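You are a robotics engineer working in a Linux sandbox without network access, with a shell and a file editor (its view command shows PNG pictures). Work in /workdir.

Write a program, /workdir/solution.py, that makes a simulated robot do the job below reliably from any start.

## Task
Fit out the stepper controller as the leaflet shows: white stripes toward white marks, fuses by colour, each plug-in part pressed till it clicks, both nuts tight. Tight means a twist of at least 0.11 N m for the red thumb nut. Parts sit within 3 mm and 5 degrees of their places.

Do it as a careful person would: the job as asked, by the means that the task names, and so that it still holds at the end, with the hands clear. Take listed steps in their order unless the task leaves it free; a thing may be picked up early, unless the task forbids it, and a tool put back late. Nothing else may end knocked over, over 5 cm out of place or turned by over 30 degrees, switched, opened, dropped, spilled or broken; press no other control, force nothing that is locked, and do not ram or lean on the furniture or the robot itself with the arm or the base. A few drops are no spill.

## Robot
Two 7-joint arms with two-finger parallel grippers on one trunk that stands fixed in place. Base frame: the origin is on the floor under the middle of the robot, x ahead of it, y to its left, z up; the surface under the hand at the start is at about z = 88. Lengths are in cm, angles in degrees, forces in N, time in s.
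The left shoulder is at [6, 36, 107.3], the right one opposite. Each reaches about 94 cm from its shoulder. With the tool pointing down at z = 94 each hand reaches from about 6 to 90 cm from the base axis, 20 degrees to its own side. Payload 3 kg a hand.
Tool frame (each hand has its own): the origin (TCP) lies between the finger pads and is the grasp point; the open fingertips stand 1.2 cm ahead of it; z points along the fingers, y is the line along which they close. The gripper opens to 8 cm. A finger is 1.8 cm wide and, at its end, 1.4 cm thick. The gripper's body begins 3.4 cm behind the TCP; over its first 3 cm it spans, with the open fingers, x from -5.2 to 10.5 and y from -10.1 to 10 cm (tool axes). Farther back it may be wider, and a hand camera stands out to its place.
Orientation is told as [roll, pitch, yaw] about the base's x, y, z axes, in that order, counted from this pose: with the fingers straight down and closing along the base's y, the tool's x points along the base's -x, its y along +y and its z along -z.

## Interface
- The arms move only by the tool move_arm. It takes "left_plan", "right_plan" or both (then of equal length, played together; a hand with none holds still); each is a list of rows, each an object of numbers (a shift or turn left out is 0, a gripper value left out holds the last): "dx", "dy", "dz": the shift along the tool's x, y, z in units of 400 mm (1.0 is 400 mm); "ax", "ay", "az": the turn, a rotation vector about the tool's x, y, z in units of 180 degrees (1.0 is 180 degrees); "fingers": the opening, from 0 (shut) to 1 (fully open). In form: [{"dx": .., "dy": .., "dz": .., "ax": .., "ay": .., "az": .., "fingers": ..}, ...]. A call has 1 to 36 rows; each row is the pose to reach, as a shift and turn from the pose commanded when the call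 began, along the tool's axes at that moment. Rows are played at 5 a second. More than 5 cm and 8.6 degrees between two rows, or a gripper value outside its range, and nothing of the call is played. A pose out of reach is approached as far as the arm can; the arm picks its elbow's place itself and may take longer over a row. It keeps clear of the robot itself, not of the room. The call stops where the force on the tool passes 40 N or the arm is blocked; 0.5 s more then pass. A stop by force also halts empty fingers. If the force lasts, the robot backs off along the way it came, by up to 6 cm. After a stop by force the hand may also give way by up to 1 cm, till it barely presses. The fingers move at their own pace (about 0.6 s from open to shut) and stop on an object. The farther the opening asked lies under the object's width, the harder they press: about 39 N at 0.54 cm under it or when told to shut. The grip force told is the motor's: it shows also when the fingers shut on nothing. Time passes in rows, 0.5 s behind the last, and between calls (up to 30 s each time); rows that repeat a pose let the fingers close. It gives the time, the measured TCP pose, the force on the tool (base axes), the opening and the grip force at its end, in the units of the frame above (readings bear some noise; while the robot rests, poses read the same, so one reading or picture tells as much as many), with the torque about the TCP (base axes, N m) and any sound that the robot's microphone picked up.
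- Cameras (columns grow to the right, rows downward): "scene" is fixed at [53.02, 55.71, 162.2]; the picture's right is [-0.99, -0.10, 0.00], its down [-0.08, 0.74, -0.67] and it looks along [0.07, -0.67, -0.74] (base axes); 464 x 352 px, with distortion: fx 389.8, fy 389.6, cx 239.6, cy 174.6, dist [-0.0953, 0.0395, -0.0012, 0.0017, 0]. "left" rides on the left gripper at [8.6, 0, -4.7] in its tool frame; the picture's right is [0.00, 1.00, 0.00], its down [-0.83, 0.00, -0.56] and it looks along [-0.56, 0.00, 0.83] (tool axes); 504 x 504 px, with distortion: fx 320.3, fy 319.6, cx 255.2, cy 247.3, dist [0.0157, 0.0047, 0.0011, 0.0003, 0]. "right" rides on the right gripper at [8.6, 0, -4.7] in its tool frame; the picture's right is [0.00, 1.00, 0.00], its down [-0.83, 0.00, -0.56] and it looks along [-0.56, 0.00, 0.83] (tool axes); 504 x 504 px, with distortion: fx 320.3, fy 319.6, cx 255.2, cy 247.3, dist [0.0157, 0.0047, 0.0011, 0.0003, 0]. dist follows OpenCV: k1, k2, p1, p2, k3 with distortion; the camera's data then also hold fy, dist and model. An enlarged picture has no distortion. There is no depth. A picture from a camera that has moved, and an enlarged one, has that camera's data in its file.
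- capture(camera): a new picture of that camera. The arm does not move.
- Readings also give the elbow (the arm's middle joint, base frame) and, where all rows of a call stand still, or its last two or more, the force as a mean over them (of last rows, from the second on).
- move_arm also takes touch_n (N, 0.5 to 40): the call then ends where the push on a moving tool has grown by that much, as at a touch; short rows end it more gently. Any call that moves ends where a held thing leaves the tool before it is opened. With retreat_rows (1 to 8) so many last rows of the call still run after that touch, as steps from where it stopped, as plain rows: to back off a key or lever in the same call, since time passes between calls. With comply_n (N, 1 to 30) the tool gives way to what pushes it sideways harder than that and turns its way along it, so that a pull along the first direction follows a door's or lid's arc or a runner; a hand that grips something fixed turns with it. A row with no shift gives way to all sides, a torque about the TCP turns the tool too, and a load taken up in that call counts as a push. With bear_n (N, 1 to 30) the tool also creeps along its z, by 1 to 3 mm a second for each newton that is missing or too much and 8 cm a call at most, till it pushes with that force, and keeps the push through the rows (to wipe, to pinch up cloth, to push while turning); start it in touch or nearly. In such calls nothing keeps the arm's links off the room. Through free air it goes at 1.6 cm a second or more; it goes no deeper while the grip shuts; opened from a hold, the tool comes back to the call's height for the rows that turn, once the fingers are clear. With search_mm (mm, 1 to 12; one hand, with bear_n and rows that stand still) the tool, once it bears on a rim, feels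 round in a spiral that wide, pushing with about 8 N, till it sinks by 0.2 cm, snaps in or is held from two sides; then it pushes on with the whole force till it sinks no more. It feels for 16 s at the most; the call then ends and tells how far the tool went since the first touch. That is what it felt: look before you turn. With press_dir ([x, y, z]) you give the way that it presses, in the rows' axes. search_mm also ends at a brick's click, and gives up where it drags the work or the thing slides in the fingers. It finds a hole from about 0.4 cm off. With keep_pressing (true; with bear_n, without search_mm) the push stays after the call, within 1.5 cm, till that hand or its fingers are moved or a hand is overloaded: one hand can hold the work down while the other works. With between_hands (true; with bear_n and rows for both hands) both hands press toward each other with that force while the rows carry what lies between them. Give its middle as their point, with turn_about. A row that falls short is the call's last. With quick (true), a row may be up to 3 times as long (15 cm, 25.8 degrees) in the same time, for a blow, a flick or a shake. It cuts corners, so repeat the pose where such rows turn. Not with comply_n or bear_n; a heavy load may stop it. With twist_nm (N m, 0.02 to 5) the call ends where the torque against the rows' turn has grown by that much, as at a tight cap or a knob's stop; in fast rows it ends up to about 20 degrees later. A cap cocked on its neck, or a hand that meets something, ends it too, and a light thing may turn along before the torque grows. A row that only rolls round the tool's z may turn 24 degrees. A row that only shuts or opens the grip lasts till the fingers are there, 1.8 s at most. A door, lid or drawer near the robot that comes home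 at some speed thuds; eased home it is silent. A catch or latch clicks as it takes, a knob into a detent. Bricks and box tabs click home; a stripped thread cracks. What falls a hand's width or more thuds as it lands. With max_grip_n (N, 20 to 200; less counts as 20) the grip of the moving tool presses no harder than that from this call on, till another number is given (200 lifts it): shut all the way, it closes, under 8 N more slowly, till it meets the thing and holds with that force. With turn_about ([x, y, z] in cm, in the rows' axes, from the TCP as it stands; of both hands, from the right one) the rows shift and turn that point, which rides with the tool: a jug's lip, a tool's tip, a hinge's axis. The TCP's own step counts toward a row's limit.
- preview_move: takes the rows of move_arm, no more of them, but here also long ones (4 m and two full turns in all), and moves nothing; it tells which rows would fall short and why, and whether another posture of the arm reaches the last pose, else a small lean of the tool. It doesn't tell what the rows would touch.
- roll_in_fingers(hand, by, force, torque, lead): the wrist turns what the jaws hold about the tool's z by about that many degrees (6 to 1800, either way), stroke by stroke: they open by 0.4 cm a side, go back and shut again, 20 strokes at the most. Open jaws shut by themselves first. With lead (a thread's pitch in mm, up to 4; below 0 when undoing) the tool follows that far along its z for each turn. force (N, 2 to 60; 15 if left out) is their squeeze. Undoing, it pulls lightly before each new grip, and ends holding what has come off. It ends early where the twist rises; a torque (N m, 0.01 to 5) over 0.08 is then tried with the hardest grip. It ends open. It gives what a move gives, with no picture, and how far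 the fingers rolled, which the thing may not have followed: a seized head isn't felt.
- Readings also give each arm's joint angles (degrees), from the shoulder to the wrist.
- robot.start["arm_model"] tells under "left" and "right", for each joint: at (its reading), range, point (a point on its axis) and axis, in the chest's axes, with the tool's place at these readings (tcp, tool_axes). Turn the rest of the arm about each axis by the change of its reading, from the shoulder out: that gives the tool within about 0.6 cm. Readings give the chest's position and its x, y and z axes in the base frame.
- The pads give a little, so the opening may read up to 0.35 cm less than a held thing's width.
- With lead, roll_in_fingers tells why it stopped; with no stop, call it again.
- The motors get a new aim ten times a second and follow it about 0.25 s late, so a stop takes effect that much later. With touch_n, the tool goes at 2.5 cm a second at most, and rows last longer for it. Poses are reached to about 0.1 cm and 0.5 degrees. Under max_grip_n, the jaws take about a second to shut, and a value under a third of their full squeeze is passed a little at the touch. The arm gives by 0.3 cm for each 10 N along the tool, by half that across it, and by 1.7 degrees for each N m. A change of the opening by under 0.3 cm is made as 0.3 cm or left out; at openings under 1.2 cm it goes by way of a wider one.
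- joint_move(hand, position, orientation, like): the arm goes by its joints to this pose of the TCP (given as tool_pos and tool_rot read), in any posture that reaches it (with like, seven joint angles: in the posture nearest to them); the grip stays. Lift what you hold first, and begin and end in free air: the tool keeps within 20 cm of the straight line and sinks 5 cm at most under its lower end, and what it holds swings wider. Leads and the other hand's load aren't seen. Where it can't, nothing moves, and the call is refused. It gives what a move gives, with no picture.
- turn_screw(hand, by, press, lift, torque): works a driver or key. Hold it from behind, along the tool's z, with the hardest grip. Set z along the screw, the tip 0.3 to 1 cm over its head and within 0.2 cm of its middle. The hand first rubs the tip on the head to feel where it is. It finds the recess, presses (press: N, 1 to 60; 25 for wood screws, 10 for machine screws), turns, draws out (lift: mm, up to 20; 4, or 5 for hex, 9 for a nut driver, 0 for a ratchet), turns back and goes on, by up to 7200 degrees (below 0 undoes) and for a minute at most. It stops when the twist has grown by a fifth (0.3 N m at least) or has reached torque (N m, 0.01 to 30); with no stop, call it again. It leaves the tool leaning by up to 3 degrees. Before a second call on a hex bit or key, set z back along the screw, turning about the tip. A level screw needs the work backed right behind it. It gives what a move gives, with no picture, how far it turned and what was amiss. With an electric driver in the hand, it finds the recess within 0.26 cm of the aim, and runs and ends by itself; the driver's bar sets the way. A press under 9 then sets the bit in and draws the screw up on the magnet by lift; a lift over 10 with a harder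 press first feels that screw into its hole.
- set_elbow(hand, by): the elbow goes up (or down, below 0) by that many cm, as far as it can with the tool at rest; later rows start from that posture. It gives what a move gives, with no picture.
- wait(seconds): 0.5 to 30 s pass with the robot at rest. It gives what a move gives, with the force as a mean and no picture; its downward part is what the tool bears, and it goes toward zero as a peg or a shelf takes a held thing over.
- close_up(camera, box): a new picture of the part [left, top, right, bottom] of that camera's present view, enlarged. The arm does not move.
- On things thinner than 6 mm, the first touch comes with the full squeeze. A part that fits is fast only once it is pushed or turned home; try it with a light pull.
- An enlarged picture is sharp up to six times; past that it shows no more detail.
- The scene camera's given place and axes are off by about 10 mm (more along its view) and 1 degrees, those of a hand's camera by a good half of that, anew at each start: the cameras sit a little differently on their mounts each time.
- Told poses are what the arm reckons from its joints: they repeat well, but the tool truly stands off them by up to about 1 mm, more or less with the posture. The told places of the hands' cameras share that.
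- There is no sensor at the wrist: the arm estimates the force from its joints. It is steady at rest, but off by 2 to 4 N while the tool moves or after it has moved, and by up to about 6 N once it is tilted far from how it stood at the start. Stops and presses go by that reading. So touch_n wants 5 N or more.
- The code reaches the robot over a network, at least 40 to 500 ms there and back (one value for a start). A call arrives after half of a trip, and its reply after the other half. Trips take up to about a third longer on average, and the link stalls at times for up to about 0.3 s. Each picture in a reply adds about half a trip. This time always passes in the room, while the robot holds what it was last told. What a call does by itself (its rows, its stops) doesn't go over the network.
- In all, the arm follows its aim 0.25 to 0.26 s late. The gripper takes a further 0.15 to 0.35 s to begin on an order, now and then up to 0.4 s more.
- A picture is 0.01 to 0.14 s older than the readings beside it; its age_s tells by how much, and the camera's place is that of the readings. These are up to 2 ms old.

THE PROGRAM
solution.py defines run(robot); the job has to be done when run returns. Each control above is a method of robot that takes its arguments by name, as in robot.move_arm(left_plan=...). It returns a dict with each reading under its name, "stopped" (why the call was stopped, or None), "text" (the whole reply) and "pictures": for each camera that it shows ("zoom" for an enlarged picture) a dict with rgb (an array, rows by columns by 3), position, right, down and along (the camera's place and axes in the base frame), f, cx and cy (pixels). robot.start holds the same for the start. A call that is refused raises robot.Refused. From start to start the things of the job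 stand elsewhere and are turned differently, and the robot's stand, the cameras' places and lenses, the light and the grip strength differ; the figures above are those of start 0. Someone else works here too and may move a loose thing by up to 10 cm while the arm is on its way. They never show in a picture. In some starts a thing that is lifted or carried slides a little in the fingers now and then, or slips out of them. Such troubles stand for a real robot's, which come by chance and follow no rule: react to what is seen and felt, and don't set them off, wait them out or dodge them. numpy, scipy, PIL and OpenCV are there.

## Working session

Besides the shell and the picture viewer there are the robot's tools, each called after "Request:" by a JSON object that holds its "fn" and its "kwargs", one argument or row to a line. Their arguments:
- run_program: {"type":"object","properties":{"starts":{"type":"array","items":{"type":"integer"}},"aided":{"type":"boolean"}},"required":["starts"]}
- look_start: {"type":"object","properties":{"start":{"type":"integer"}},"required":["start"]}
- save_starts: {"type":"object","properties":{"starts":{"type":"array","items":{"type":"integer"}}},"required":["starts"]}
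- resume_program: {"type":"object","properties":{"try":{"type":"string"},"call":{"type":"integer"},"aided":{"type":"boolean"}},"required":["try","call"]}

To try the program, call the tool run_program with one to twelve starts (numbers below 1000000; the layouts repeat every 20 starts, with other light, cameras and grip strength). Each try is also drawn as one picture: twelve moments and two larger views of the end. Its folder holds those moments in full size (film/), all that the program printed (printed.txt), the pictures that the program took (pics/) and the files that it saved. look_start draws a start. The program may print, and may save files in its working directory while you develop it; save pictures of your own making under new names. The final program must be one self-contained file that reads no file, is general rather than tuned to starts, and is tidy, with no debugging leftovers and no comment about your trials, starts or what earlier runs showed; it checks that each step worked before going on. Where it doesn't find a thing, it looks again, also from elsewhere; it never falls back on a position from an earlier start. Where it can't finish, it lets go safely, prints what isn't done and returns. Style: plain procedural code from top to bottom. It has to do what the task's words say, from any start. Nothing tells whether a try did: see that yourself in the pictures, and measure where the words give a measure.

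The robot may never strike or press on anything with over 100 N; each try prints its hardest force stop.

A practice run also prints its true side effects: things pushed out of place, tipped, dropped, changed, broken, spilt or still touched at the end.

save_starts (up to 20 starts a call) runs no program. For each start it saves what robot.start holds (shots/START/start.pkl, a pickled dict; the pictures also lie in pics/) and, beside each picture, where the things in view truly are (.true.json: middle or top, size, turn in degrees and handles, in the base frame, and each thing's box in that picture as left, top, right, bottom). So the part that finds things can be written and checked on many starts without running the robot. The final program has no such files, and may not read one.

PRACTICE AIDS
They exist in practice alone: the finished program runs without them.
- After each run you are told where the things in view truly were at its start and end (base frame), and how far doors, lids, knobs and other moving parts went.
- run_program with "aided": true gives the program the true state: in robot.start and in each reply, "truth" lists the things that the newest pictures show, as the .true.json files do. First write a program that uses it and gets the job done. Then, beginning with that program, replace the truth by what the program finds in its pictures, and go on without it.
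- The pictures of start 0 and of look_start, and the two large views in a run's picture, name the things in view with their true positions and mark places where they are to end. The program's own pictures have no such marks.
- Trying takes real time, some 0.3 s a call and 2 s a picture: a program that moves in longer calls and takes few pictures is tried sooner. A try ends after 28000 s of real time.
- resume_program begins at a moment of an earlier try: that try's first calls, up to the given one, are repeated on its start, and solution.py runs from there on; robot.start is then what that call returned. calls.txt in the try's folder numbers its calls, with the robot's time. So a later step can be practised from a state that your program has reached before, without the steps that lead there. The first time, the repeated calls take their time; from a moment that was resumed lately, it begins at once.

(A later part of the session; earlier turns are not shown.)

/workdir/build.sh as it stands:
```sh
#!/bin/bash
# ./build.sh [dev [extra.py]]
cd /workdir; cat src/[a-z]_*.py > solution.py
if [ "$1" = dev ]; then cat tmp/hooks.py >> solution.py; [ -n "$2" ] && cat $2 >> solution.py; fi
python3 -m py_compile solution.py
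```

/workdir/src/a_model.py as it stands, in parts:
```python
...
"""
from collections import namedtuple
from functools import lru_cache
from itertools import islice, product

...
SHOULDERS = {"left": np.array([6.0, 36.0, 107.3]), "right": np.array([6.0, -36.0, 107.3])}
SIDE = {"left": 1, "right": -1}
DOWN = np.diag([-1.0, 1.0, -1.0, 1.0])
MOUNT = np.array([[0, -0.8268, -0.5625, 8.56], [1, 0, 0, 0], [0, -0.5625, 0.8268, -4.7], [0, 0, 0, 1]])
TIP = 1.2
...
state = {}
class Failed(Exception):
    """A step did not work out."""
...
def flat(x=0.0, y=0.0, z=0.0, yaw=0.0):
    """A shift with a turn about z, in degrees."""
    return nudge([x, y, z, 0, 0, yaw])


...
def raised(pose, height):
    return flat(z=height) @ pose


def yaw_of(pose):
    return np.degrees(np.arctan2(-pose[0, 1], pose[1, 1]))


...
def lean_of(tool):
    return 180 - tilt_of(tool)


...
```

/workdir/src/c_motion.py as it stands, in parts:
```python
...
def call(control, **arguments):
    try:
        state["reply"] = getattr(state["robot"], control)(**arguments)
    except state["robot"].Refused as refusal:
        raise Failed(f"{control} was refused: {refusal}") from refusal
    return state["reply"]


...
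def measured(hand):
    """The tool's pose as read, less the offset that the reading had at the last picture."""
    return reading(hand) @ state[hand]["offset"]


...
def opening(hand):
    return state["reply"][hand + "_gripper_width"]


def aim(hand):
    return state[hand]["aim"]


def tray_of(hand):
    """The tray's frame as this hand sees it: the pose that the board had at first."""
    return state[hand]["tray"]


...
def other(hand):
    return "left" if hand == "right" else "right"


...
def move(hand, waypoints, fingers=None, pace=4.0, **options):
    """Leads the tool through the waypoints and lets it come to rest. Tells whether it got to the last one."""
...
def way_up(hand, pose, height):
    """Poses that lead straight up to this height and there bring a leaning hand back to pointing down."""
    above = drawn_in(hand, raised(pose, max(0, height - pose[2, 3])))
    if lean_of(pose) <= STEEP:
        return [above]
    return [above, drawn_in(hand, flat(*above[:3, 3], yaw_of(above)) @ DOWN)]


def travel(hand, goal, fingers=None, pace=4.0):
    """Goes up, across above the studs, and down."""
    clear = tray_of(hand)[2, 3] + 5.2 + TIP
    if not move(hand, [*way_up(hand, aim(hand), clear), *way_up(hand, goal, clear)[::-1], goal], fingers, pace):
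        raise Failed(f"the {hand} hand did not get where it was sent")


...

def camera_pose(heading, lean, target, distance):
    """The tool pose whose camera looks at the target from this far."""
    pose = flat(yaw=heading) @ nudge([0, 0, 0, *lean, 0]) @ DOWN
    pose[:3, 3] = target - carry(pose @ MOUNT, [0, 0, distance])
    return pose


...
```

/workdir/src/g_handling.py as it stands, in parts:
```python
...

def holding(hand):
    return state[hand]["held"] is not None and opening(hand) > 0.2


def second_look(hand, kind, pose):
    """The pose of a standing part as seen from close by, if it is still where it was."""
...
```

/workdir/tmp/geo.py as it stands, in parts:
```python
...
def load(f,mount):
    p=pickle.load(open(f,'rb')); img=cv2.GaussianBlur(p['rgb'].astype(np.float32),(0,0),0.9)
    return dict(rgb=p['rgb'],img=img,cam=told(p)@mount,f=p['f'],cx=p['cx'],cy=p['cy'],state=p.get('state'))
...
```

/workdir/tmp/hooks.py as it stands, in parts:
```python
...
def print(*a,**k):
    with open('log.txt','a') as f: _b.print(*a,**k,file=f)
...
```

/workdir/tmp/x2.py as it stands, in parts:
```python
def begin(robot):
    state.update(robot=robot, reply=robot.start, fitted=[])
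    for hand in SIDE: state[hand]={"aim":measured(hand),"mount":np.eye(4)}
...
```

```bash
cd /workdir; cat runs/027_start86/log.txt | cut -c1-200
```

```text
v002.pkl right [ 66.47 -10.86 106.86] -1 [8.4, -48.2, -19.7, 144.8, -14.7, 81.9, -47.9] [13.7, 19.1, 10.3, 93.6, -3.9, 67.6, 25.9]
v003.pkl right [ 58.68 -10.72 106.94] -1 [8.3, -48.2, -19.7, 144.8, -14.7, 81.9, -47.9] [16.3, -1.7, 10.8, 127.0, -16.6, 36.4, 40.2]
v004.pkl right [ 67.45  -8.64 106.84] -46 [8.3, -48.2, -19.7, 144.8, -14.7, 81.9, -47.9] [16.8, 22.5, 8.9, 88.5, -4.2, 69.3, 72.2]
v005.pkl right [ 67.4  -13.24 106.86] 44 [8.3, -48.2, -19.7, 144.8, -14.7, 81.9, -47.9] [4.3, 19.6, 18.5, 93.5, -6.3, 67.7, -19.8]
v006.pkl right [ 69.64 -20.28 107.08] 89 [8.3, -48.2, -19.7, 144.8, -14.7, 81.9, -47.9] [-12.2, 18.4, 24.7, 97.7, 11.4, 62.3, -82.9]
v007.pkl right [ 69.67 -14.22 106.84] 89 [8.3, -48.2, -19.7, 144.8, -14.7, 82.0, -47.9] [1.0, 23.7, 21.8, 88.3, -9.7, 69.7, -64.3]
v008.pkl left [ 66.28 -10.84 106.87] -1 [33.5, 46.4, 8.5, 49.6, -6.4, 84.3, 39.3] [-19.8, -45.0, 1.1, 145.3, 0.7, 79.5, -64.3]
v009.pkl left [ 58.49 -10.75 106.93] -1 [40.2, 19.6, 4.7, 97.3, -21.7, 49.0, 55.8] [-19.8, -45.0, 1.1, 145.3, 0.7, 79.5, -64.3]
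v010.pkl left [ 65.75 -12.03 106.89] 44 [37.4, 48.0, 2.8, 46.4, -1.9, 85.8, 83.3] [-19.8, -45.0, 1.1, 145.3, 0.7, 79.5, -64.3]
v011.pkl left [ 67.33  -8.58 106.9 ] -46 [28.0, 44.8, 14.6, 53.0, -9.9, 83.2, -6.1] [-19.8, -45.0, 1.1, 145.3, 0.7, 79.5, -64.3]
v012.pkl left [ 69.81  -1.55 107.03] -91 [6.6, 33.5, 27.7, 78.2, 0.8, 62.3, -62.1] [-19.8, -45.0, 1.1, 145.3, 0.7, 79.5, -64.3]
v013.pkl left [ 69.18  -7.46 106.89] -91 [25.1, 49.9, 20.1, 45.2, -15.0, 87.1, -51.6] [-19.8, -45.0, 1.1, 145.3, 0.7, 79.5, -64.2]
v014.pkl right [ 69.17 -11.93 108.06] -1 [-10.9, -44.9, -5.5, 145.2, -4.1, 79.8, -59.1] [-2.2, 31.6, 30.9, 75.6, -12.3, 84.1, 28.6]
v015.pkl right [ 69.17 -11.93 108.07] -1 [-10.9, -44.9, -5.5, 145.2, -4.1, 79.8, -59.1] [-2.2, 31.5, 30.9, 75.6, -12.3, 84.1, 28.6]
v016.pkl right [ 69.16 -11.93 108.07] -1 [-10.9, -44.9, -5.5, 145.2, -4.1, 79.8, -59.1] [-2.2, 31.5, 30.9, 75.6, -12.3, 84.1, 28.6]
v017.pkl right [ 69.16 -11.93 108.07] -1 [-10.9, -44.9, -5.5, 145.2, -4.1, 79.8, -59.1] [-2.2, 31.5, 30.9, 75.6, -12.3, 84.1, 28.6]
v018.pkl right [ 69.16 -11.93 108.07] -1 [-10.9, -44.9, -5.5, 145.2, -4.1, 79.8, -59.1] [-2.2, 31.5, 30.9, 75.6, -12.3, 84.1, 28.6]
v019.pkl right [ 68.87 -31.37 108.02] -1 [-11.0, -45.0, -5.5, 145.2, -4.1, 79.8, -59.1] [-20.0, 21.4, 28.8, 89.5, -9.1, 79.6, 10.8]
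v020.pkl right [ 68.88 -31.37 108.02] -1 [-11.0, -45.0, -5.5, 145.2, -4.1, 79.8, -59.1] [-20.0, 21.4, 28.8, 89.5, -9.1, 79.6, 10.8]
v021.pkl right [ 68.88 -31.37 108.02] -1 [-11.0, -45.0, -5.5, 145.2, -4.1, 79.8, -59.1] [-20.0, 21.4, 28.8, 89.5, -9.1, 79.6, 10.8]
v022.pkl right [ 68.88 -31.37 108.02] -1 [-11.0, -45.0, -5.5, 145.2, -4.1, 79.8, -59.1] [-20.0, 21.4, 28.8, 89.5, -9.1, 79.6, 10.8]
v023.pkl left [ 69.14   7.48 107.87] -0 [8.6, 34.1, 21.8, 69.6, -8.6, 85.7, 29.0] [-26.4, -45.3, 6.1, 145.3, 4.4, 79.7, -67.8]
v024.pkl left [ 69.14   7.48 107.87] -0 [8.7, 34.1, 21.8, 69.6, -8.6, 85.7, 29.0] [-26.4, -45.3, 6.1, 145.3, 4.4, 79.7, -67.8]
v025.pkl left [ 69.14   7.48 107.87] -0 [8.7, 34.1, 21.8, 69.6, -8.6, 85.7, 29.0] [-26.4, -45.3, 6.1, 145.3, 4.4, 79.7, -67.8]
v026.pkl left [ 69.16   1.97 101.  ] -91 [2.4, 38.8, 35.9, 78.6, -23.1, 69.9, -50.7] [-26.4, -45.3, 6.1, 145.3, 4.4, 79.7, -67.8]
v027.pkl left [ 74.58   3.52 101.  ] -90 [6.1, 48.2, 32.9, 61.5, -24.7, 76.5, -54.8] [-26.4, -45.3, 6.0, 145.3, 4.4, 79.7, -67.8]
v028.pkl left [ 69.91   3.16 107.97] -0 [14.2, 41.2, 20.6, 57.6, -9.1, 89.9, 30.9] [-26.4, -45.3, 6.0, 145.3, 4.3, 79.7, -67.8]
v029.pkl left [ 71.95   6.26 108.03] -70 [9.1, 42.2, 29.4, 58.2, -24.6, 90.1, -36.1] [-26.4, -45.3, 6.0, 145.3, 4.3, 79.7, -67.8]
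v030.pkl left [ 70.94   0.88 107.88] 45 [16.9, 41.4, 16.2, 57.6, -2.8, 84.3, 74.8] [-26.4, -45.3, 6.0, 145.3, 4.3, 79.7, -67.8]
v031.pkl right [ 74.89   2.98 101.  ] 89 [-4.8, -45.7, -10.2, 145.1, -7.2, 80.1, -55.7] [15.4, 55.4, 28.3, 47.2, -19.5, 78.5, -53.8]
v032.pkl right [ 73.49 -17.28 101.  ] 89 [-4.9, -45.7, -10.2, 145.1, -7.2, 80.1, -55.8] [-11.2, 33.2, 32.7, 86.6, -14.2, 63.8, -66.2]
v033.pkl right [ 69.35   6.32 101.  ] 89 [-4.8, -45.6, -10.3, 145.2, -7.2, 80.0, -55.8] [25.0, 56.1, 25.3, 42.9, -27.8, 91.2, -46.6]
v034.pkl right [ 70.45   4.7  101.  ] 89 [-4.9, -45.6, -10.3, 145.2, -7.2, 80.0, -55.8] [23.9, 55.8, 24.8, 43.5, -28.2, 90.6, -47.8]
v035.pkl left [ 66.88   4.64 107.92] -0 [13.5, 31.6, 18.1, 72.6, -5.7, 84.4, 30.2] [-19.5, -44.7, 0.8, 145.2, 0.6, 79.8, -64.1]
v036.pkl left [ 64.75   9.58 107.95] -0 [8.9, 22.7, 17.7, 86.2, -3.5, 79.7, 26.2] [-19.5, -44.8, 0.8, 145.2, 0.6, 79.8, -64.1]
v037.pkl left [ 66.83  12.56 108.  ] -70 [3.4, 23.4, 23.8, 86.2, -15.1, 78.5, -40.5] [-19.5, -44.8, 0.8, 145.2, 0.6, 79.8, -64.1]
v038.pkl left [ 65.69   7.18 107.93] 45 [12.3, 22.5, 13.9, 87.1, 2.5, 73.5, 69.4] [-19.5, -44.8, 0.8, 145.2, 0.5, 79.8, -64.1]
v039.pkl left [ 70.58   6.81 101.  ] -65 [4.8, 34.2, 25.7, 82.1, -15.3, 67.0, -32.1] [-19.5, -44.8, 0.8, 145.2, 0.5, 79.8, -64.1]
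v040.pkl left [ 67.39   6.68 107.97] -0 [12.4, 30.2, 16.9, 74.6, -5.0, 83.3, 28.1] [-19.4, -44.8, 0.8, 145.2, 0.5, 79.8, -64.1]
v041.pkl left [ 69.54   9.75 107.98] -70 [5.3, 32.1, 26.4, 73.8, -19.1, 83.9, -38.2] [-19.4, -44.8, 0.8, 145.2, 0.5, 79.8, -64.1]
v042.pkl left [ 68.34   4.38 107.98] 45 [15.8, 30.2, 12.4, 75.1, 1.6, 77.8, 71.0] [-19.4, -44.8, 0.8, 145.2, 0.5, 79.8, -64.1]
v043.pkl left [ 70.46   6.74 101.  ] -86 [1.7, 35.2, 30.1, 82.0, -18.4, 67.6, -51.8] [-19.4, -44.8, 0.8, 145.2, 0.5, 79.8, -64.1]
v044.pkl left [ 67.39   6.58 107.94] 0 [11.7, 30.4, 17.9, 74.7, -5.2, 83.1, 28.8] [-19.4, -44.8, 0.8, 145.2, 0.5, 79.8, -64.1]
v045.pkl left [ 69.58   9.8  107.97] -70 [6.5, 31.9, 24.6, 73.7, -17.9, 83.7, -38.8] [-19.4, -44.8, 0.8, 145.2, 0.5, 79.8, -64.1]
v046.pkl left [ 68.32   4.33 107.96] 45 [15.3, 30.1, 13.2, 75.3, 1.1, 77.6, 71.0] [-19.4, -44.8, 0.7, 145.2, 0.5, 79.8, -64.1]
v048.pkl right [ 61.88  -7.5  107.96] -1 [1.0, -46.6, -14.4, 145.1, -10.6, 80.7, -52.2] [-5.8, 21.7, 37.8, 91.8, -9.4, 77.7, 34.1]
v049.pkl right [ 64.06 -10.48 108.05] 69 [1.0, -46.6, -14.4, 145.1, -10.6, 80.7, -52.2] [-12.3, 24.9, 46.1, 90.3, -22.9, 79.8, -31.2]
v050.pkl right [ 62.91  -5.22 108.04] -46 [1.0, -46.6, -14.4, 145.1, -10.6, 80.7, -52.2] [-1.0, 21.3, 32.2, 91.9, -3.4, 72.0, 76.6]
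v051.pkl left [ 63.81  -7.41 101.  ] -180 [34.8, 35.0, 2.8, 77.1, -1.3, 68.0, -142.2] [-13.0, -45.0, -4.2, 145.2, -2.8, 79.7, -60.4]
v052.pkl left [ 74.52   3.14 101.  ] -0 [41.5, 47.2, -27.0, 60.9, 19.8, 75.9, 17.0] [-13.0, -45.0, -4.2, 145.2, -2.8, 79.7, -60.4]
v053.pkl left [ 69.85   3.23 107.95] -0 [41.0, 41.4, -25.6, 58.3, 19.6, 90.8, 18.6] [-13.0, -45.0, -4.2, 145.2, -2.8, 79.7, -60.4]
v054.pkl left [ 72.09   6.27 107.98] -70 [37.1, 42.0, -19.9, 56.4, 7.1, 89.2, -48.8] [-13.0, -45.0, -4.2, 145.2, -2.8, 79.7, -60.4]
v055.pkl left [ 70.8    0.81 107.94] 45 [43.4, 43.8, -30.6, 56.5, 27.9, 88.1, 62.5] [-12.9, -45.0, -4.2, 145.2, -2.8, 79.7, -60.4]
v056.pkl right [ 74.94   2.89 101.  ] 89 [38.7, -61.6, -37.7, 142.8, -32.5, 92.3, -28.1] [20.8, 54.0, 16.4, 46.8, -9.4, 78.0, -57.2]
v057.pkl right [ 73.46 -13.93 101.  ] 89 [38.7, -61.6, -37.8, 142.8, -32.5, 92.3, -28.1] [3.4, 31.7, 17.3, 84.7, -4.5, 62.8, -69.0]
v058.pkl right [ 69.3   10.64 101.  ] 179 [38.6, -61.6, -37.8, 142.8, -32.5, 92.3, -28.1] [21.8, 51.2, 28.5, 55.2, -26.0, 74.5, -132.8]
v059.pkl right [ 73.52 -10.22 101.  ] 89 [38.6, -61.6, -37.7, 142.8, -32.5, 92.3, -28.2] [12.4, 36.9, 13.6, 74.6, -13.4, 71.8, -61.4]
v060.pkl left [ 69.25  15.72 101.  ] -90 [143.3, -40.8, -115.0, 97.6, -31.0, 62.0, -55.0] [-12.2, -45.0, -4.7, 145.2, -3.4, 79.7, -60.2]
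```

```bash
cd /workdir; cp -r src tmp/src_v4; python3 - <<'E'
import re
p='src/c_motion.py'; s=open(p).read()
old=s[s.index('def travel('):s.index('def camera_pose(')]
new='''def swing_of(hand):
    """How far the upper arm is turned about itself; it winds up when the elbow passes over the shoulder."""
    return abs(state["reply"][hand + "_joint angles"][2])


def park(hand):
    """Takes a hand out of the other's way, and unwinds its arm there."""
    place, heading = [36, 46 * SIDE[hand], 116], -45 * SIDE[hand]
    if norm(aim(hand)[:3, 3] - place) > 3:
        move(hand, [*way_up(hand, aim(hand), 106), flat(*place, heading) @ DOWN])
    if swing_of(hand) > 25 and aim(hand)[2, 3] > 110:
        with suppress(Failed):
            call("joint_move", hand=hand, position=place, orientation=[0, 0, heading], like=POSTURE)
            state[hand]["aim"] = measured(hand)


def travel(hand, goal, fingers=None, pace=4.0):
    """Goes up, across above the studs, and down. An empty hand whose arm winds up begins again from its rest."""
    clear = tray_of(hand)[2, 3] + 5.2 + TIP
    descent = [*way_up(hand, goal, clear)[::-1], goal]
    arrived = move(hand, way_up(hand, aim(hand), clear) + descent, fingers, pace)
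    if swing_of(hand) > 75 and not holding(hand):
        park(hand)
        arrived = move(hand, descent, fingers, pace)
    if not arrived:
        raise Failed(f"the {hand} hand did not get where it was sent")


'''
s=s.replace(old,new)
s=s.replace('''def aim(hand):''','''def holding(hand):
    return state[hand]["held"] is not None and opening(hand) > 0.2


def aim(hand):''')
open(p,'w').write(s)
p='src/g_handling.py'; s=open(p).read()
s=s.replace('''def holding(hand):
    return state[hand]["held"] is not None and opening(hand) > 0.2


''','')
open(p,'w').write(s)
p='src/a_model.py'; s=open(p).read()
s=s.replace('from collections import namedtuple\n','from collections import namedtuple\nfrom contextlib import suppress\n')
s=s.replace('SIDE = {"left": 1, "right": -1}\n','SIDE = {"left": 1, "right": -1}\nPOSTURE = [-16, -45, 0, 145, 0, 80, -62]\n')
open(p,'w').write(s)
E
cat > tmp/x_wind.py <<'E'

import glob as _g
_sw=swing_of
def swing_of(h):
    a=_sw(h); return a if a>60 or _PREVENT[0] else 0
_PREVENT=[False]
def run(robot):
  begin(robot)
  fs=sorted(_g.glob('/workdir/runs/026_start86/v0*.pkl'))[:62]
  last=_pk.load(open(fs[-1],'rb'))['state']
  for h in SIDE: state[h]['tray']=last[h]['tray']
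  park('left')
  for rnd in range(2):
    _PREVENT[0]=rnd==1
    for f in fs[43:]:
        d=_pk.load(open(f,'rb')); h=d['hand']; t=d['view']['tool']
        if lean_of(t)>40: continue
        park(other(h))
        if t[2,3]<101: t=raised(t,101-t[2,3])
        try: travel(h,t,8)
        except Failed as e: print(e)
        print(f[-8:],h,t[:3,3],f'{yaw_of(t):.0f}',state['reply']['left_joint angles'],state['reply']['right_joint angles'],state['reply']['clock'])
E
./build.sh dev tmp/x_wind.py
```

```text
(no output)
```

Request:
{"fn": "run_program", "kwargs": {
  "starts": [86]
}}

```text
start 86: the program ran to its end; ended at 222 s after 57 calls; force stops 0; side effects: none; picture: runs/028_start86/film.png
truly, at the start (base frame, cm): controller base middle [69.2, -12.0, 94.6], turned -91.0 degrees; white pillar middle [74.3, 10.5, 91.9], turned -91.0 degrees; white pillar middle [73.8, -34.7, 91.9], turned -91.0 degrees; fan bridge middle [80.2, -12.1, 91.9], turned -91.0 degrees; purple motor driver middle [64.5, 1.5, 91.4], turned -91.0 degrees; green terminal block middle [69.1, 1.4, 91.4], turned -91.0 degrees; purple motor driver middle [64.6, 6.1, 91.4], turned -1.0 degrees; green terminal block middle [69.2, 6.0, 91.4], turned -91.0 degrees; purple motor driver middle [64.7, 10.7, 91.4], turned -91.0 degrees; green terminal block middle [69.3, 10.6, 91.4], turned -1.0 degrees; purple motor driver middle [64.7, 15.3, 91.4], turned 179.0 degrees; green terminal block middle [69.3, 15.2, 91.4], turned -91.0 degrees; red fuse middle [64.2, -29.9, 91.4], turned -91.0 degrees; blue fuse middle [64.1, -34.5, 91.4], turned -91.0 degrees; yellow fuse middle [64.2, -25.3, 91.4], turned -91.0 degrees; orange relay middle [68.8, -25.4, 91.5], turned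 -91.0 degrees
truly, at the end (base frame, cm): controller base middle [69.2, -12.0, 94.6], turned -91.0 degrees; white pillar middle [74.3, 10.5, 91.9], turned -91.0 degrees; white pillar middle [73.8, -34.7, 91.9], turned -91.0 degrees; fan bridge middle [80.2, -12.1, 91.9], turned -91.0 degrees; purple motor driver middle [64.5, 1.5, 91.4], turned -91.0 degrees; green terminal block middle [69.1, 1.4, 91.4], turned -91.0 degrees; purple motor driver middle [64.6, 6.1, 91.4], turned -1.0 degrees; green terminal block middle [69.2, 6.0, 91.4], turned -91.0 degrees; purple motor driver middle [64.7, 10.7, 91.4], turned -91.0 degrees; green terminal block middle [69.3, 10.6, 91.4], turned -1.0 degrees; purple motor driver middle [64.7, 15.3, 91.4], turned 179.0 degrees; green terminal block middle [69.3, 15.2, 91.4], turned -91.0 degrees; red fuse middle [64.2, -29.9, 91.4], turned -91.0 degrees; blue fuse middle [64.1, -34.5, 91.4], turned -91.0 degrees; yellow fuse middle [64.2, -25.3, 91.4], turned -91.0 degrees; orange relay middle [68.8, -25.4, 91.5], turned -91.0 degrees
```

```bash
cd /workdir; cat runs/028_start86/log.txt | cut -c1-260
```

```text
v044.pkl left [ 67.39   6.58 107.94] 0 [22.3, 29.3, 3.2, 74.8, 1.6, 83.1, 25.1] [8.2, -48.3, -19.7, 144.9, -14.6, 81.8, -48.0] 10.3
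v045.pkl left [ 69.58   9.8  107.97] -70 [16.3, 30.2, 10.6, 74.0, -11.0, 82.6, -42.3] [8.2, -48.3, -19.7, 144.9, -14.6, 81.8, -48.0] 13.7
v046.pkl left [ 68.32   4.33 107.96] 45 [26.0, 29.7, -1.5, 74.9, 8.3, 78.1, 67.4] [8.2, -48.3, -19.7, 144.9, -14.6, 81.8, -48.0] 18.4
v048.pkl right [ 61.88  -7.5  107.96] -1 [15.5, -50.4, -24.6, 144.5, -18.7, 83.3, -43.6] [20.6, 18.1, 6.4, 91.8, 1.6, 77.3, 27.0] 26.7
v049.pkl right [ 64.06 -10.48 108.05] 69 [15.5, -50.4, -24.6, 144.5, -18.7, 83.3, -43.7] [15.1, 18.8, 12.1, 91.2, -9.6, 76.7, -39.4] 30.2
v050.pkl right [ 62.91  -5.22 108.04] -46 [15.4, -50.4, -24.6, 144.5, -18.7, 83.3, -43.7] [24.2, 18.7, 2.3, 91.7, 7.3, 72.3, 70.0] 34.8
v051.pkl left [ 63.81  -7.41 101.  ] -180 [49.1, 36.0, -16.8, 77.1, 11.0, 68.5, -148.4] [14.6, -50.0, -24.0, 144.5, -18.3, 83.3, -44.0] 43.9
v052.pkl left [ 74.52   3.14 101.  ] -0 [49.8, 51.8, -43.2, 60.1, 32.9, 79.0, 12.3] [14.6, -50.0, -24.0, 144.5, -18.3, 83.3, -44.0] 50.2
v053.pkl left [ 69.85   3.23 107.95] -0 [50.1, 46.6, -44.5, 56.8, 32.6, 94.3, 13.9] [14.6, -50.0, -23.9, 144.5, -18.3, 83.3, -44.0] 52.4
v054.pkl left [ 72.09   6.27 107.98] -70 [47.0, 45.1, -38.3, 57.1, 19.5, 89.9, -54.2] [14.6, -50.0, -23.9, 144.5, -18.3, 83.3, -44.0] 55.9
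v055.pkl left [ 70.8    0.81 107.94] 45 [51.0, 48.0, -46.4, 56.2, 39.3, 91.1, 58.5] [15.5, -50.3, -24.5, 144.5, -18.8, 83.5, -43.4] 60.5
v056.pkl right [ 74.94   2.89 101.  ] 89 [51.7, -71.1, -42.2, 141.1, -40.2, 100.9, -18.7] [33.7, 53.7, -11.4, 46.3, 13.9, 78.8, -65.0] 70.1
v057.pkl right [ 73.46 -13.93 101.  ] 89 [51.7, -71.1, -42.2, 141.1, -40.2, 100.9, -18.7] [29.2, 31.6, -15.6, 84.2, 14.4, 64.0, -79.3] 72.8
v058.pkl right [ 69.3   10.64 101.  ] 179 [51.7, -71.1, -42.2, 141.1, -40.1, 100.9, -18.7] [36.0, 48.5, 2.0, 55.2, -4.7, 72.5, -140.6] 77.0
v059.pkl right [ 73.52 -10.22 101.  ] 89 [51.6, -71.0, -42.2, 141.1, -40.1, 100.9, -18.7] [34.8, 37.6, -18.0, 74.5, 6.4, 71.3, -71.6] 81.1
v060.pkl left [ 69.25  15.72 101.  ] -90 [137.0, -56.9, -99.6, 95.8, -50.5, 71.5, -45.0] [17.1, -50.8, -25.6, 144.3, -19.8, 84.0, -42.6] 97.4
v061.pkl left [ 69.13  15.56 101.  ] -91 [137.0, -56.9, -99.6, 95.8, -49.9, 71.7, -45.8] [17.1, -50.8, -25.6, 144.3, -19.7, 84.0, -42.6] 107.2
v062.pkl left [ 66.01  12.1  107.89] -0 [153.2, -39.4, -113.7, 84.3, -31.2, 86.2, 40.2] [17.1, -50.8, -25.6, 144.3, -19.8, 83.9, -42.6] 119.4
    c31 join r position=[36, -46, 116] orientation=[0, 0, 45] like=[-16, -45, 0, 145, 0, 80, -62] [ 34.56 -32.54  21.79]  F [1.1, 2.0, 0.8] Tz 0.03 w 8.0 | 
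    c34 join l position=[36, 46, 116] orientation=[0, 0, -45] like=[-16, -45, 0, 145, 0, 80, -62] [-57.65 -33.29  21.88]  F [-0.1, -1.1, -0.7] Tz 0.12 w 8.0 | 
v044.pkl left [ 67.39   6.58 107.94] 0 [3.4, 32.1, 29.6, 74.9, -11.6, 83.5, 32.2] [-17.3, -44.8, -0.8, 145.2, -0.6, 79.7, -62.9] 134.4
v045.pkl left [ 69.58   9.8  107.97] -70 [-2.4, 35.2, 38.2, 73.0, -25.9, 85.9, -34.9] [-17.3, -44.8, -0.8, 145.2, -0.6, 79.7, -62.9] 138.0
v046.pkl left [ 68.32   4.33 107.96] 45 [6.7, 31.6, 25.2, 75.4, -5.6, 77.6, 74.7] [-17.3, -44.8, -0.8, 145.2, -0.6, 79.7, -62.9] 142.7
v048.pkl right [ 61.88  -7.5  107.96] -1 [-10.2, -45.2, -6.2, 145.4, -4.4, 79.6, -58.6] [-2.9, 21.0, 34.1, 91.7, -7.9, 77.4, 33.1] 151.0
v049.pkl right [ 64.06 -10.48 108.05] 69 [-10.3, -45.2, -6.2, 145.4, -4.4, 79.6, -58.6] [-9.7, 23.8, 42.4, 90.3, -21.1, 79.2, -32.3] 154.5
v050.pkl right [ 62.91  -5.22 108.04] -46 [-10.3, -45.3, -6.2, 145.4, -4.4, 79.6, -58.6] [1.5, 20.9, 29.2, 91.5, -2.6, 72.1, 75.9] 159.1
v051.pkl left [ 63.81  -7.41 101.  ] -180 [26.7, 35.3, 13.7, 77.7, -8.2, 67.8, -138.6] [-10.5, -45.1, -5.9, 145.2, -4.4, 79.8, -58.6] 168.2
v052.pkl left [ 74.52   3.14 101.  ] -0 [33.7, 45.2, -13.7, 60.9, 9.9, 74.8, 21.0] [-10.5, -45.1, -5.9, 145.2, -4.4, 79.8, -58.6] 174.5
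v053.pkl left [ 69.85   3.23 107.95] -0 [33.3, 39.7, -12.2, 58.5, 11.1, 89.6, 22.2] [-10.5, -45.1, -5.9, 145.2, -4.4, 79.8, -58.6] 176.7
v054.pkl left [ 72.09   6.27 107.98] -70 [30.4, 40.2, -7.9, 57.5, -0.9, 88.2, -45.7] [-10.5, -45.1, -5.9, 145.2, -4.4, 79.8, -58.6] 180.2
v055.pkl left [ 70.8    0.81 107.94] 45 [36.1, 41.7, -17.1, 56.9, 18.8, 86.4, 65.7] [-10.5, -45.1, -5.9, 145.2, -4.4, 79.8, -58.6] 184.8
    c49 join l position=[36, 46, 116] orientation=[0, 0, -45] like=[-16, -45, 0, 145, 0, 80, -62] [-57.61 -33.28  21.87]  F [0.3, -1.7, -1.9] Tz 0.03 w 8.0 | 
v056.pkl right [ 74.94   2.89 101.  ] 89 [-17.0, -45.0, -1.0, 145.4, -0.8, 79.5, -62.6] [21.9, 54.9, 14.3, 44.4, -7.7, 79.3, -57.9] 196.6
v057.pkl right [ 73.46 -13.93 101.  ] 89 [-17.0, -45.0, -1.1, 145.4, -0.9, 79.5, -62.7] [5.2, 31.5, 14.9, 84.4, -3.2, 62.8, -69.5] 199.2
v058.pkl right [ 69.3   10.64 101.  ] 179 [-17.0, -45.0, -1.0, 145.3, -0.9, 79.5, -62.7] [22.7, 51.1, 26.7, 54.6, -24.6, 74.3, -133.3] 203.5
v059.pkl right [ 73.52 -10.22 101.  ] 89 [-17.0, -45.0, -1.1, 145.4, -0.9, 79.5, -62.7] [13.6, 37.0, 11.7, 74.0, -12.4, 72.1, -62.1] 207.5
v060.pkl left [ 69.25  15.72 101.  ] -90 [4.0, 22.3, 13.1, 98.9, 5.7, 56.8, -77.1] [-9.4, -45.4, -6.8, 145.4, -4.9, 79.7, -58.0] 216.0
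v061.pkl left [ 69.13  15.56 101.  ] -91 [4.0, 22.2, 13.3, 99.0, 5.7, 56.8, -77.4] [-9.4, -45.4, -6.8, 145.4, -4.9, 79.7, -58.0] 217.8
v062.pkl left [ 66.01  12.1  107.89] -0 [19.0, 22.0, 2.1, 85.8, 2.2, 79.8, 20.1] [-9.4, -45.4, -6.8, 145.4, -4.9, 79.7, -58.0] 222.3
```

View /workdir/runs/028_start86/film.png

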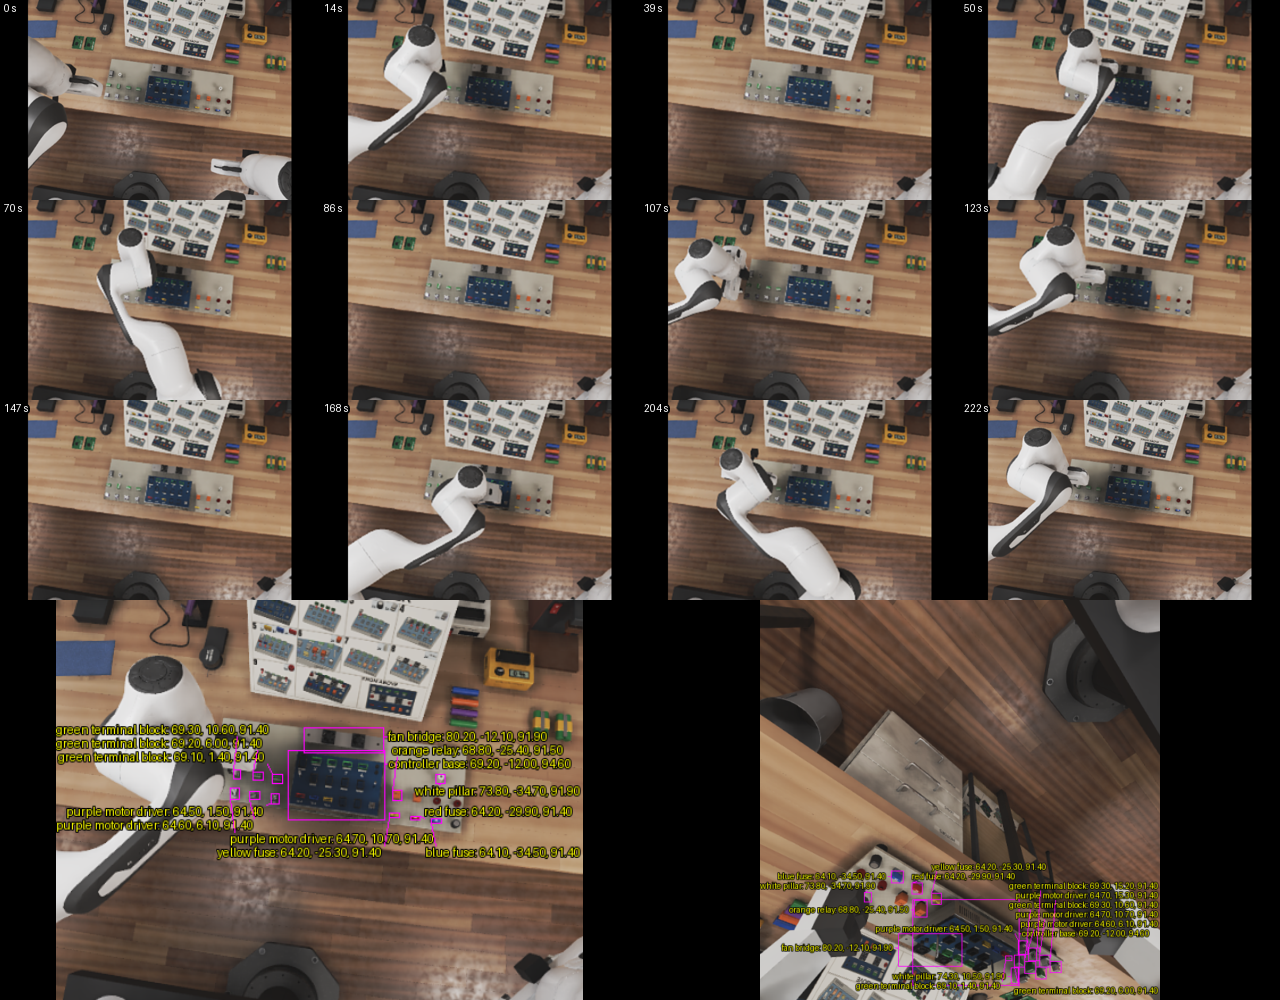

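```bash
cd /workdir; sed -i 's/if swing_of(hand) > 25 and/if swing_of(hand) > 15 and/' src/c_motion.py; sed -i 's/^_SEED,_NDROP=.*/_SEED,_NDROP=2,4/' tmp/x_drop.py; touch tmp/NOROLL; ./build.sh dev tmp/x_drop.py
```

```text
(no output)
```

Request:
{"fn": "run_program", "kwargs": {
  "starts": [88,89,90,91,106]
}}

```text
start 88: the program ran to its end; ended at 1320 s after 488 calls; force stops 0; side effects: none; picture: runs/029_start88/film.png
truly, at the start (base frame, cm): controller base middle [62.3, 1.3, 94.6], turned -86.0 degrees; white pillar middle [65.7, 24.1, 91.9], turned -86.0 degrees; white pillar middle [68.6, -21.0, 91.9], turned -86.0 degrees; fan bridge middle [73.3, 2.0, 91.9], turned -86.0 degrees; purple motor driver middle [56.6, 14.3, 91.4], turned -86.0 degrees; green terminal block middle [61.2, 14.6, 91.4], turned -86.0 degrees; purple motor driver middle [56.3, 18.9, 91.4], turned 4.0 degrees; green terminal block middle [60.9, 19.2, 91.4], turned -86.0 degrees; purple motor driver middle [56.0, 23.5, 91.4], turned -86.0 degrees; green terminal block middle [60.6, 23.8, 91.4], turned 4.0 degrees; purple motor driver middle [55.7, 28.1, 91.4], turned -176.0 degrees; green terminal block middle [60.3, 28.4, 91.4], turned -86.0 degrees; red fuse middle [58.6, -17.0, 91.4], turned -86.0 degrees; blue fuse middle [58.9, -21.6, 91.4], turned -86.0 degrees; yellow fuse middle [58.4, -12.4, 91.4], turned -86.0 degrees; orange relay middle [62.9, -12.1, 91.5], turned -86.0 degrees
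truly, at the end (base frame, cm): controller base middle [62.1, 1.1, 94.6], turned -88.0 degrees; white pillar middle [62.0, 9.2, 95.7], turned -108.0 degrees; white pillar middle [62.6, -6.8, 95.7], turned -87.0 degrees; fan bridge middle [62.3, 1.2, 97.9], turned -87.0 degrees; purple motor driver middle [62.5, -3.9, 95.3], turned -87.0 degrees; green terminal block middle [66.6, -3.8, 95.3], turned -88.0 degrees; purple motor driver middle [62.4, -0.5, 95.3], turned -88.0 degrees; green terminal block middle [66.5, -0.4, 95.3], turned -88.0 degrees; purple motor driver middle [62.2, 2.9, 95.3], turned -88.0 degrees; green terminal block middle [66.3, 3.0, 95.3], turned -88.0 degrees; purple motor driver middle [62.1, 6.3, 95.3], turned -88.0 degrees; green terminal block middle [66.2, 6.4, 95.3], turned -88.0 degrees; red fuse middle [57.8, 8.4, 95.3], turned -87.0 degrees; blue fuse middle [57.9, 5.4, 95.3], turned -87.0 degrees; yellow fuse middle [58.0, 2.4, 95.3], turned -88.0 degrees; orange relay middle [58.2, -0.8, 95.4], turned -88.0 degrees

start 89: the program ran to its end; ended at 2422 s after 632 calls; force stops 1, the hardest at 40 N; side effects: none; picture: runs/029_start89/film.png
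truly, at the start (base frame, cm): controller base middle [67.9, 9.3, 94.6], turned -90.0 degrees; white pillar middle [72.9, 31.9, 91.9], turned -90.0 degrees; white pillar middle [72.6, -13.3, 91.9], turned -90.0 degrees; fan bridge middle [78.9, 9.2, 91.9], turned -90.0 degrees; purple motor driver middle [63.2, 22.7, 91.4], turned -90.0 degrees; green terminal block middle [67.8, 22.7, 91.4], turned -90.0 degrees; purple motor driver middle [63.2, 27.3, 91.4], turned 0.0 degrees; green terminal block middle [67.8, 27.3, 91.4], turned -90.0 degrees; purple motor driver middle [63.3, 31.9, 91.4], turned -90.0 degrees; green terminal block middle [67.9, 31.9, 91.4], turned 0.0 degrees; purple motor driver middle [63.3, 36.5, 91.4], turned 180.0 degrees; green terminal block middle [67.9, 36.5, 91.4], turned -90.0 degrees; red fuse middle [63.0, -8.7, 91.4], turned -90.0 degrees; blue fuse middle [63.0, -13.3, 91.4], turned -90.0 degrees; yellow fuse middle [63.0, -4.1, 91.4], turned -90.0 degrees; orange relay middle [67.6, -4.1, 91.5], turned -90.0 degrees
truly, at the end (base frame, cm): controller base middle [68.0, 9.2, 94.6], turned -90.0 degrees; white pillar middle [68.2, 17.3, 95.7], turned -91.0 degrees; white pillar middle [68.1, 1.2, 95.7], turned -76.0 degrees; fan bridge middle [78.0, 9.1, 91.9], turned -97.0 degrees; purple motor driver middle [68.1, 4.1, 95.3], turned -91.0 degrees; green terminal block middle [72.2, 4.1, 95.3], turned -90.0 degrees; purple motor driver middle [68.2, 7.5, 95.3], turned -91.0 degrees; green terminal block middle [72.3, 7.5, 95.3], turned -91.0 degrees; purple motor driver middle [68.2, 10.9, 95.3], turned -90.0 degrees; green terminal block middle [72.3, 10.9, 95.3], turned -90.0 degrees; purple motor driver middle [68.2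, 14.3, 95.3], turned -90.0 degrees; green terminal block middle [72.3, 14.3, 95.3], turned -91.0 degrees; red fuse middle [64.0, 16.6, 95.3], turned -90.0 degrees; yellow fuse middle [64.0, 10.7, 95.3], turned -91.0 degrees; orange relay middle [64.0, 7.4, 95.4], turned -90.0 degrees; orange relay middle [63.9, 4.2, 95.4], turned 90.0 degrees

start 90: the program ran to its end; ended at 1583 s after 467 calls; force stops 0; side effects: controller driver3 on the floor; picture: runs/029_start90/film.png
truly, at the start (base frame, cm): controller base middle [68.6, 1.3, 94.6], turned -86.0 degrees; white pillar middle [72.0, 24.2, 91.9], turned -86.0 degrees; white pillar middle [74.8, -20.9, 91.9], turned -86.0 degrees; fan bridge middle [79.5, 2.0, 91.9], turned -86.0 degrees; purple motor driver middle [62.9, 14.4, 91.4], turned -86.0 degrees; green terminal block middle [67.5, 14.7, 91.4], turned -86.0 degrees; purple motor driver middle [62.6, 19.0, 91.4], turned 4.0 degrees; green terminal block middle [67.2, 19.3, 91.4], turned -86.0 degrees; purple motor driver middle [62.4, 23.6, 91.4], turned -86.0 degrees; green terminal block middle [66.9, 23.9, 91.4], turned 4.0 degrees; purple motor driver middle [62.1, 28.2, 91.4], turned -176.0 degrees; green terminal block middle [66.7, 28.5, 91.4], turned -86.0 degrees; red fuse middle [64.9, -16.9, 91.4], turned -86.0 degrees; blue fuse middle [65.2, -21.5, 91.4], turned -86.0 degrees; yellow fuse middle [64.6, -12.3, 91.4], turned -86.0 degrees; orange relay middle [69.2, -12.0, 91.5], turned -86.0 degrees
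truly, at the end (base frame, cm): controller base middle [68.5, 1.7, 94.6], turned -86.0 degrees; white pillar middle [68.1, 9.7, 95.7], turned -85.0 degrees; white pillar middle [69.3, -6.2, 95.7], turned -86.0 degrees; fan bridge middle [68.7, 1.7, 97.9], turned -86.0 degrees; purple motor driver middle [69.1, -3.4, 95.3], turned -86.0 degrees; green terminal block middle [73.2, -3.0, 95.3], turned -85.0 degrees; purple motor driver middle [68.8, 0.0, 95.3], turned -86.0 degrees; green terminal block middle [72.9, 0.3, 95.3], turned -86.0 degrees; purple motor driver middle [68.6, 3.4, 95.3], turned -86.0 degrees; green terminal block middle [72.7, 3.7, 95.3], turned -86.0 degrees; purple motor driver middle [32.0, 6.7, 1.0], turned 107.0 degrees; green terminal block middle [72.4, 7.1, 95.3], turned -86.0 degrees; red fuse middle [63.9, 8.8, 95.3], turned -86.0 degrees; blue fuse middle [64.2, 5.8, 95.3], turned -86.0 degrees; yellow fuse middle [64.4, 2.8, 95.3], turned -87.0 degrees; orange relay middle [64.6, -0.4, 95.4], turned -86.0 degrees

start 91: the program ran to its end; ended at 2049 s after 497 calls; force stops 0; side effects: none; picture: runs/029_start91/film.png
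truly, at the start (base frame, cm): controller base middle [57.0, 3.8, 94.6], turned -92.0 degrees; white pillar middle [62.6, 26.2, 91.9], turned -92.0 degrees; white pillar middle [61.0, -19.0, 91.9], turned -92.0 degrees; fan bridge middle [68.0, 3.4, 91.9], turned -92.0 degrees; purple motor driver middle [52.6, 17.3, 91.4], turned -92.0 degrees; green terminal block middle [57.2, 17.2, 91.4], turned -92.0 degrees; purple motor driver middle [52.8, 21.9, 91.4], turned -2.0 degrees; green terminal block middle [57.4, 21.8, 91.4], turned -92.0 degrees; purple motor driver middle [53.0, 26.5, 91.4], turned -92.0 degrees; green terminal block middle [57.6, 26.4, 91.4], turned -2.0 degrees; purple motor driver middle [53.1, 31.1, 91.4], turned 178.0 degrees; green terminal block middle [57.7, 31.0, 91.4], turned -92.0 degrees; red fuse middle [51.5, -14.0, 91.4], turned -92.0 degrees; blue fuse middle [51.4, -18.6, 91.4], turned -92.0 degrees; yellow fuse middle [51.7, -9.4, 91.4], turned -92.0 degrees; orange relay middle [56.3, -9.6, 91.5], turned -92.0 degrees
truly, at the end (base frame, cm): controller base middle [56.5, 3.6, 94.6], turned -88.0 degrees; white pillar middle [56.5, 11.6, 95.7], turned -89.0 degrees; white pillar middle [56.9, -4.3, 95.7], turned -88.0 degrees; fan bridge middle [65.3, 3.5, 91.5], turned -92.0 degrees; purple motor driver middle [56.8, -1.5, 95.3], turned -89.0 degrees; green terminal block middle [60.9, -1.4, 95.3], turned -89.0 degrees; purple motor driver middle [56.7, 1.9, 95.3], turned -89.0 degrees; green terminal block middle [60.8, 2.0, 95.3], turned -88.0 degrees; purple motor driver middle [56.7, 5.3, 95.3], turned -88.0 degrees; green terminal block middle [60.8, 5.4, 95.3], turned -88.0 degrees; purple motor driver middle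 [56.6, 8.7, 95.3], turned -88.0 degrees; green terminal block middle [60.7, 8.8, 95.3], turned -89.0 degrees; red fuse middle [52.3, 10.9, 95.3], turned -89.0 degrees; blue fuse middle [52.4, 7.9, 95.3], turned -90.0 degrees; yellow fuse middle [52.5, 4.9, 95.3], turned -89.0 degrees; orange relay middle [52.5, 1.7, 95.4], turned -89.0 degrees

start 106: the program ran to its end; ended at 2372 s after 777 calls; force stops 0; side effects: none; picture: runs/029_start106/film.png
truly, at the start (base frame, cm): controller base middle [69.2, -12.0, 94.6], turned -91.0 degrees; white pillar middle [74.3, 10.5, 91.9], turned -91.0 degrees; white pillar middle [73.8, -34.7, 91.9], turned -91.0 degrees; fan bridge middle [80.2, -12.1, 91.9], turned -91.0 degrees; purple motor driver middle [64.5, 1.5, 91.4], turned -91.0 degrees; green terminal block middle [69.1, 1.4, 91.4], turned -91.0 degrees; purple motor driver middle [64.6, 6.1, 91.4], turned -1.0 degrees; green terminal block middle [69.2, 6.0, 91.4], turned -91.0 degrees; purple motor driver middle [64.7, 10.7, 91.4], turned -91.0 degrees; green terminal block middle [69.3, 10.6, 91.4], turned -1.0 degrees; purple motor driver middle [64.7, 15.3, 91.4], turned 179.0 degrees; green terminal block middle [69.3, 15.2, 91.4], turned -91.0 degrees; red fuse middle [64.2, -29.9, 91.4], turned -91.0 degrees; blue fuse middle [64.1, -34.5, 91.4], turned -91.0 degrees; yellow fuse middle [64.2, -25.3, 91.4], turned -91.0 degrees; orange relay middle [68.8, -25.4, 91.5], turned -91.0 degrees
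truly, at the end (base frame, cm): controller base middle [69.1, -12.0, 94.6], turned -90.0 degrees; white pillar middle [69.3, -4.0, 95.7], turned -90.0 degrees; white pillar middle [69.3, -20.0, 95.7], turned -89.0 degrees; fan bridge middle [69.3, -12.0, 97.9], turned -90.0 degrees; purple motor driver middle [69.3, -17.1, 95.3], turned -90.0 degrees; green terminal block middle [73.4, -17.1, 95.3], turned -90.0 degrees; purple motor driver middle [69.3, -13.7, 95.3], turned -90.0 degrees; green terminal block middle [76.5, -4.3, 91.4], turned -141.0 degrees; purple motor driver middle [69.3, -10.3, 95.3], turned -90.0 degrees; green terminal block middle [73.4, -10.3, 95.3], turned -90.0 degrees; purple motor driver middle [69.2, -6.9, 95.3], turned -90.0 degrees; green terminal block middle [60.8, -8.7, 89.0], turned -129.0 degrees; red fuse middle [65.0, -4.6, 95.3], turned -90.0 degrees; blue fuse middle [64.1, -34.5, 91.4], turned -91.0 degrees; yellow fuse middle [65.1, -10.6, 95.3], turned -90.0 degrees; orange relay middle [65.1, -13.9, 95.4], turned -90.0 degrees
```

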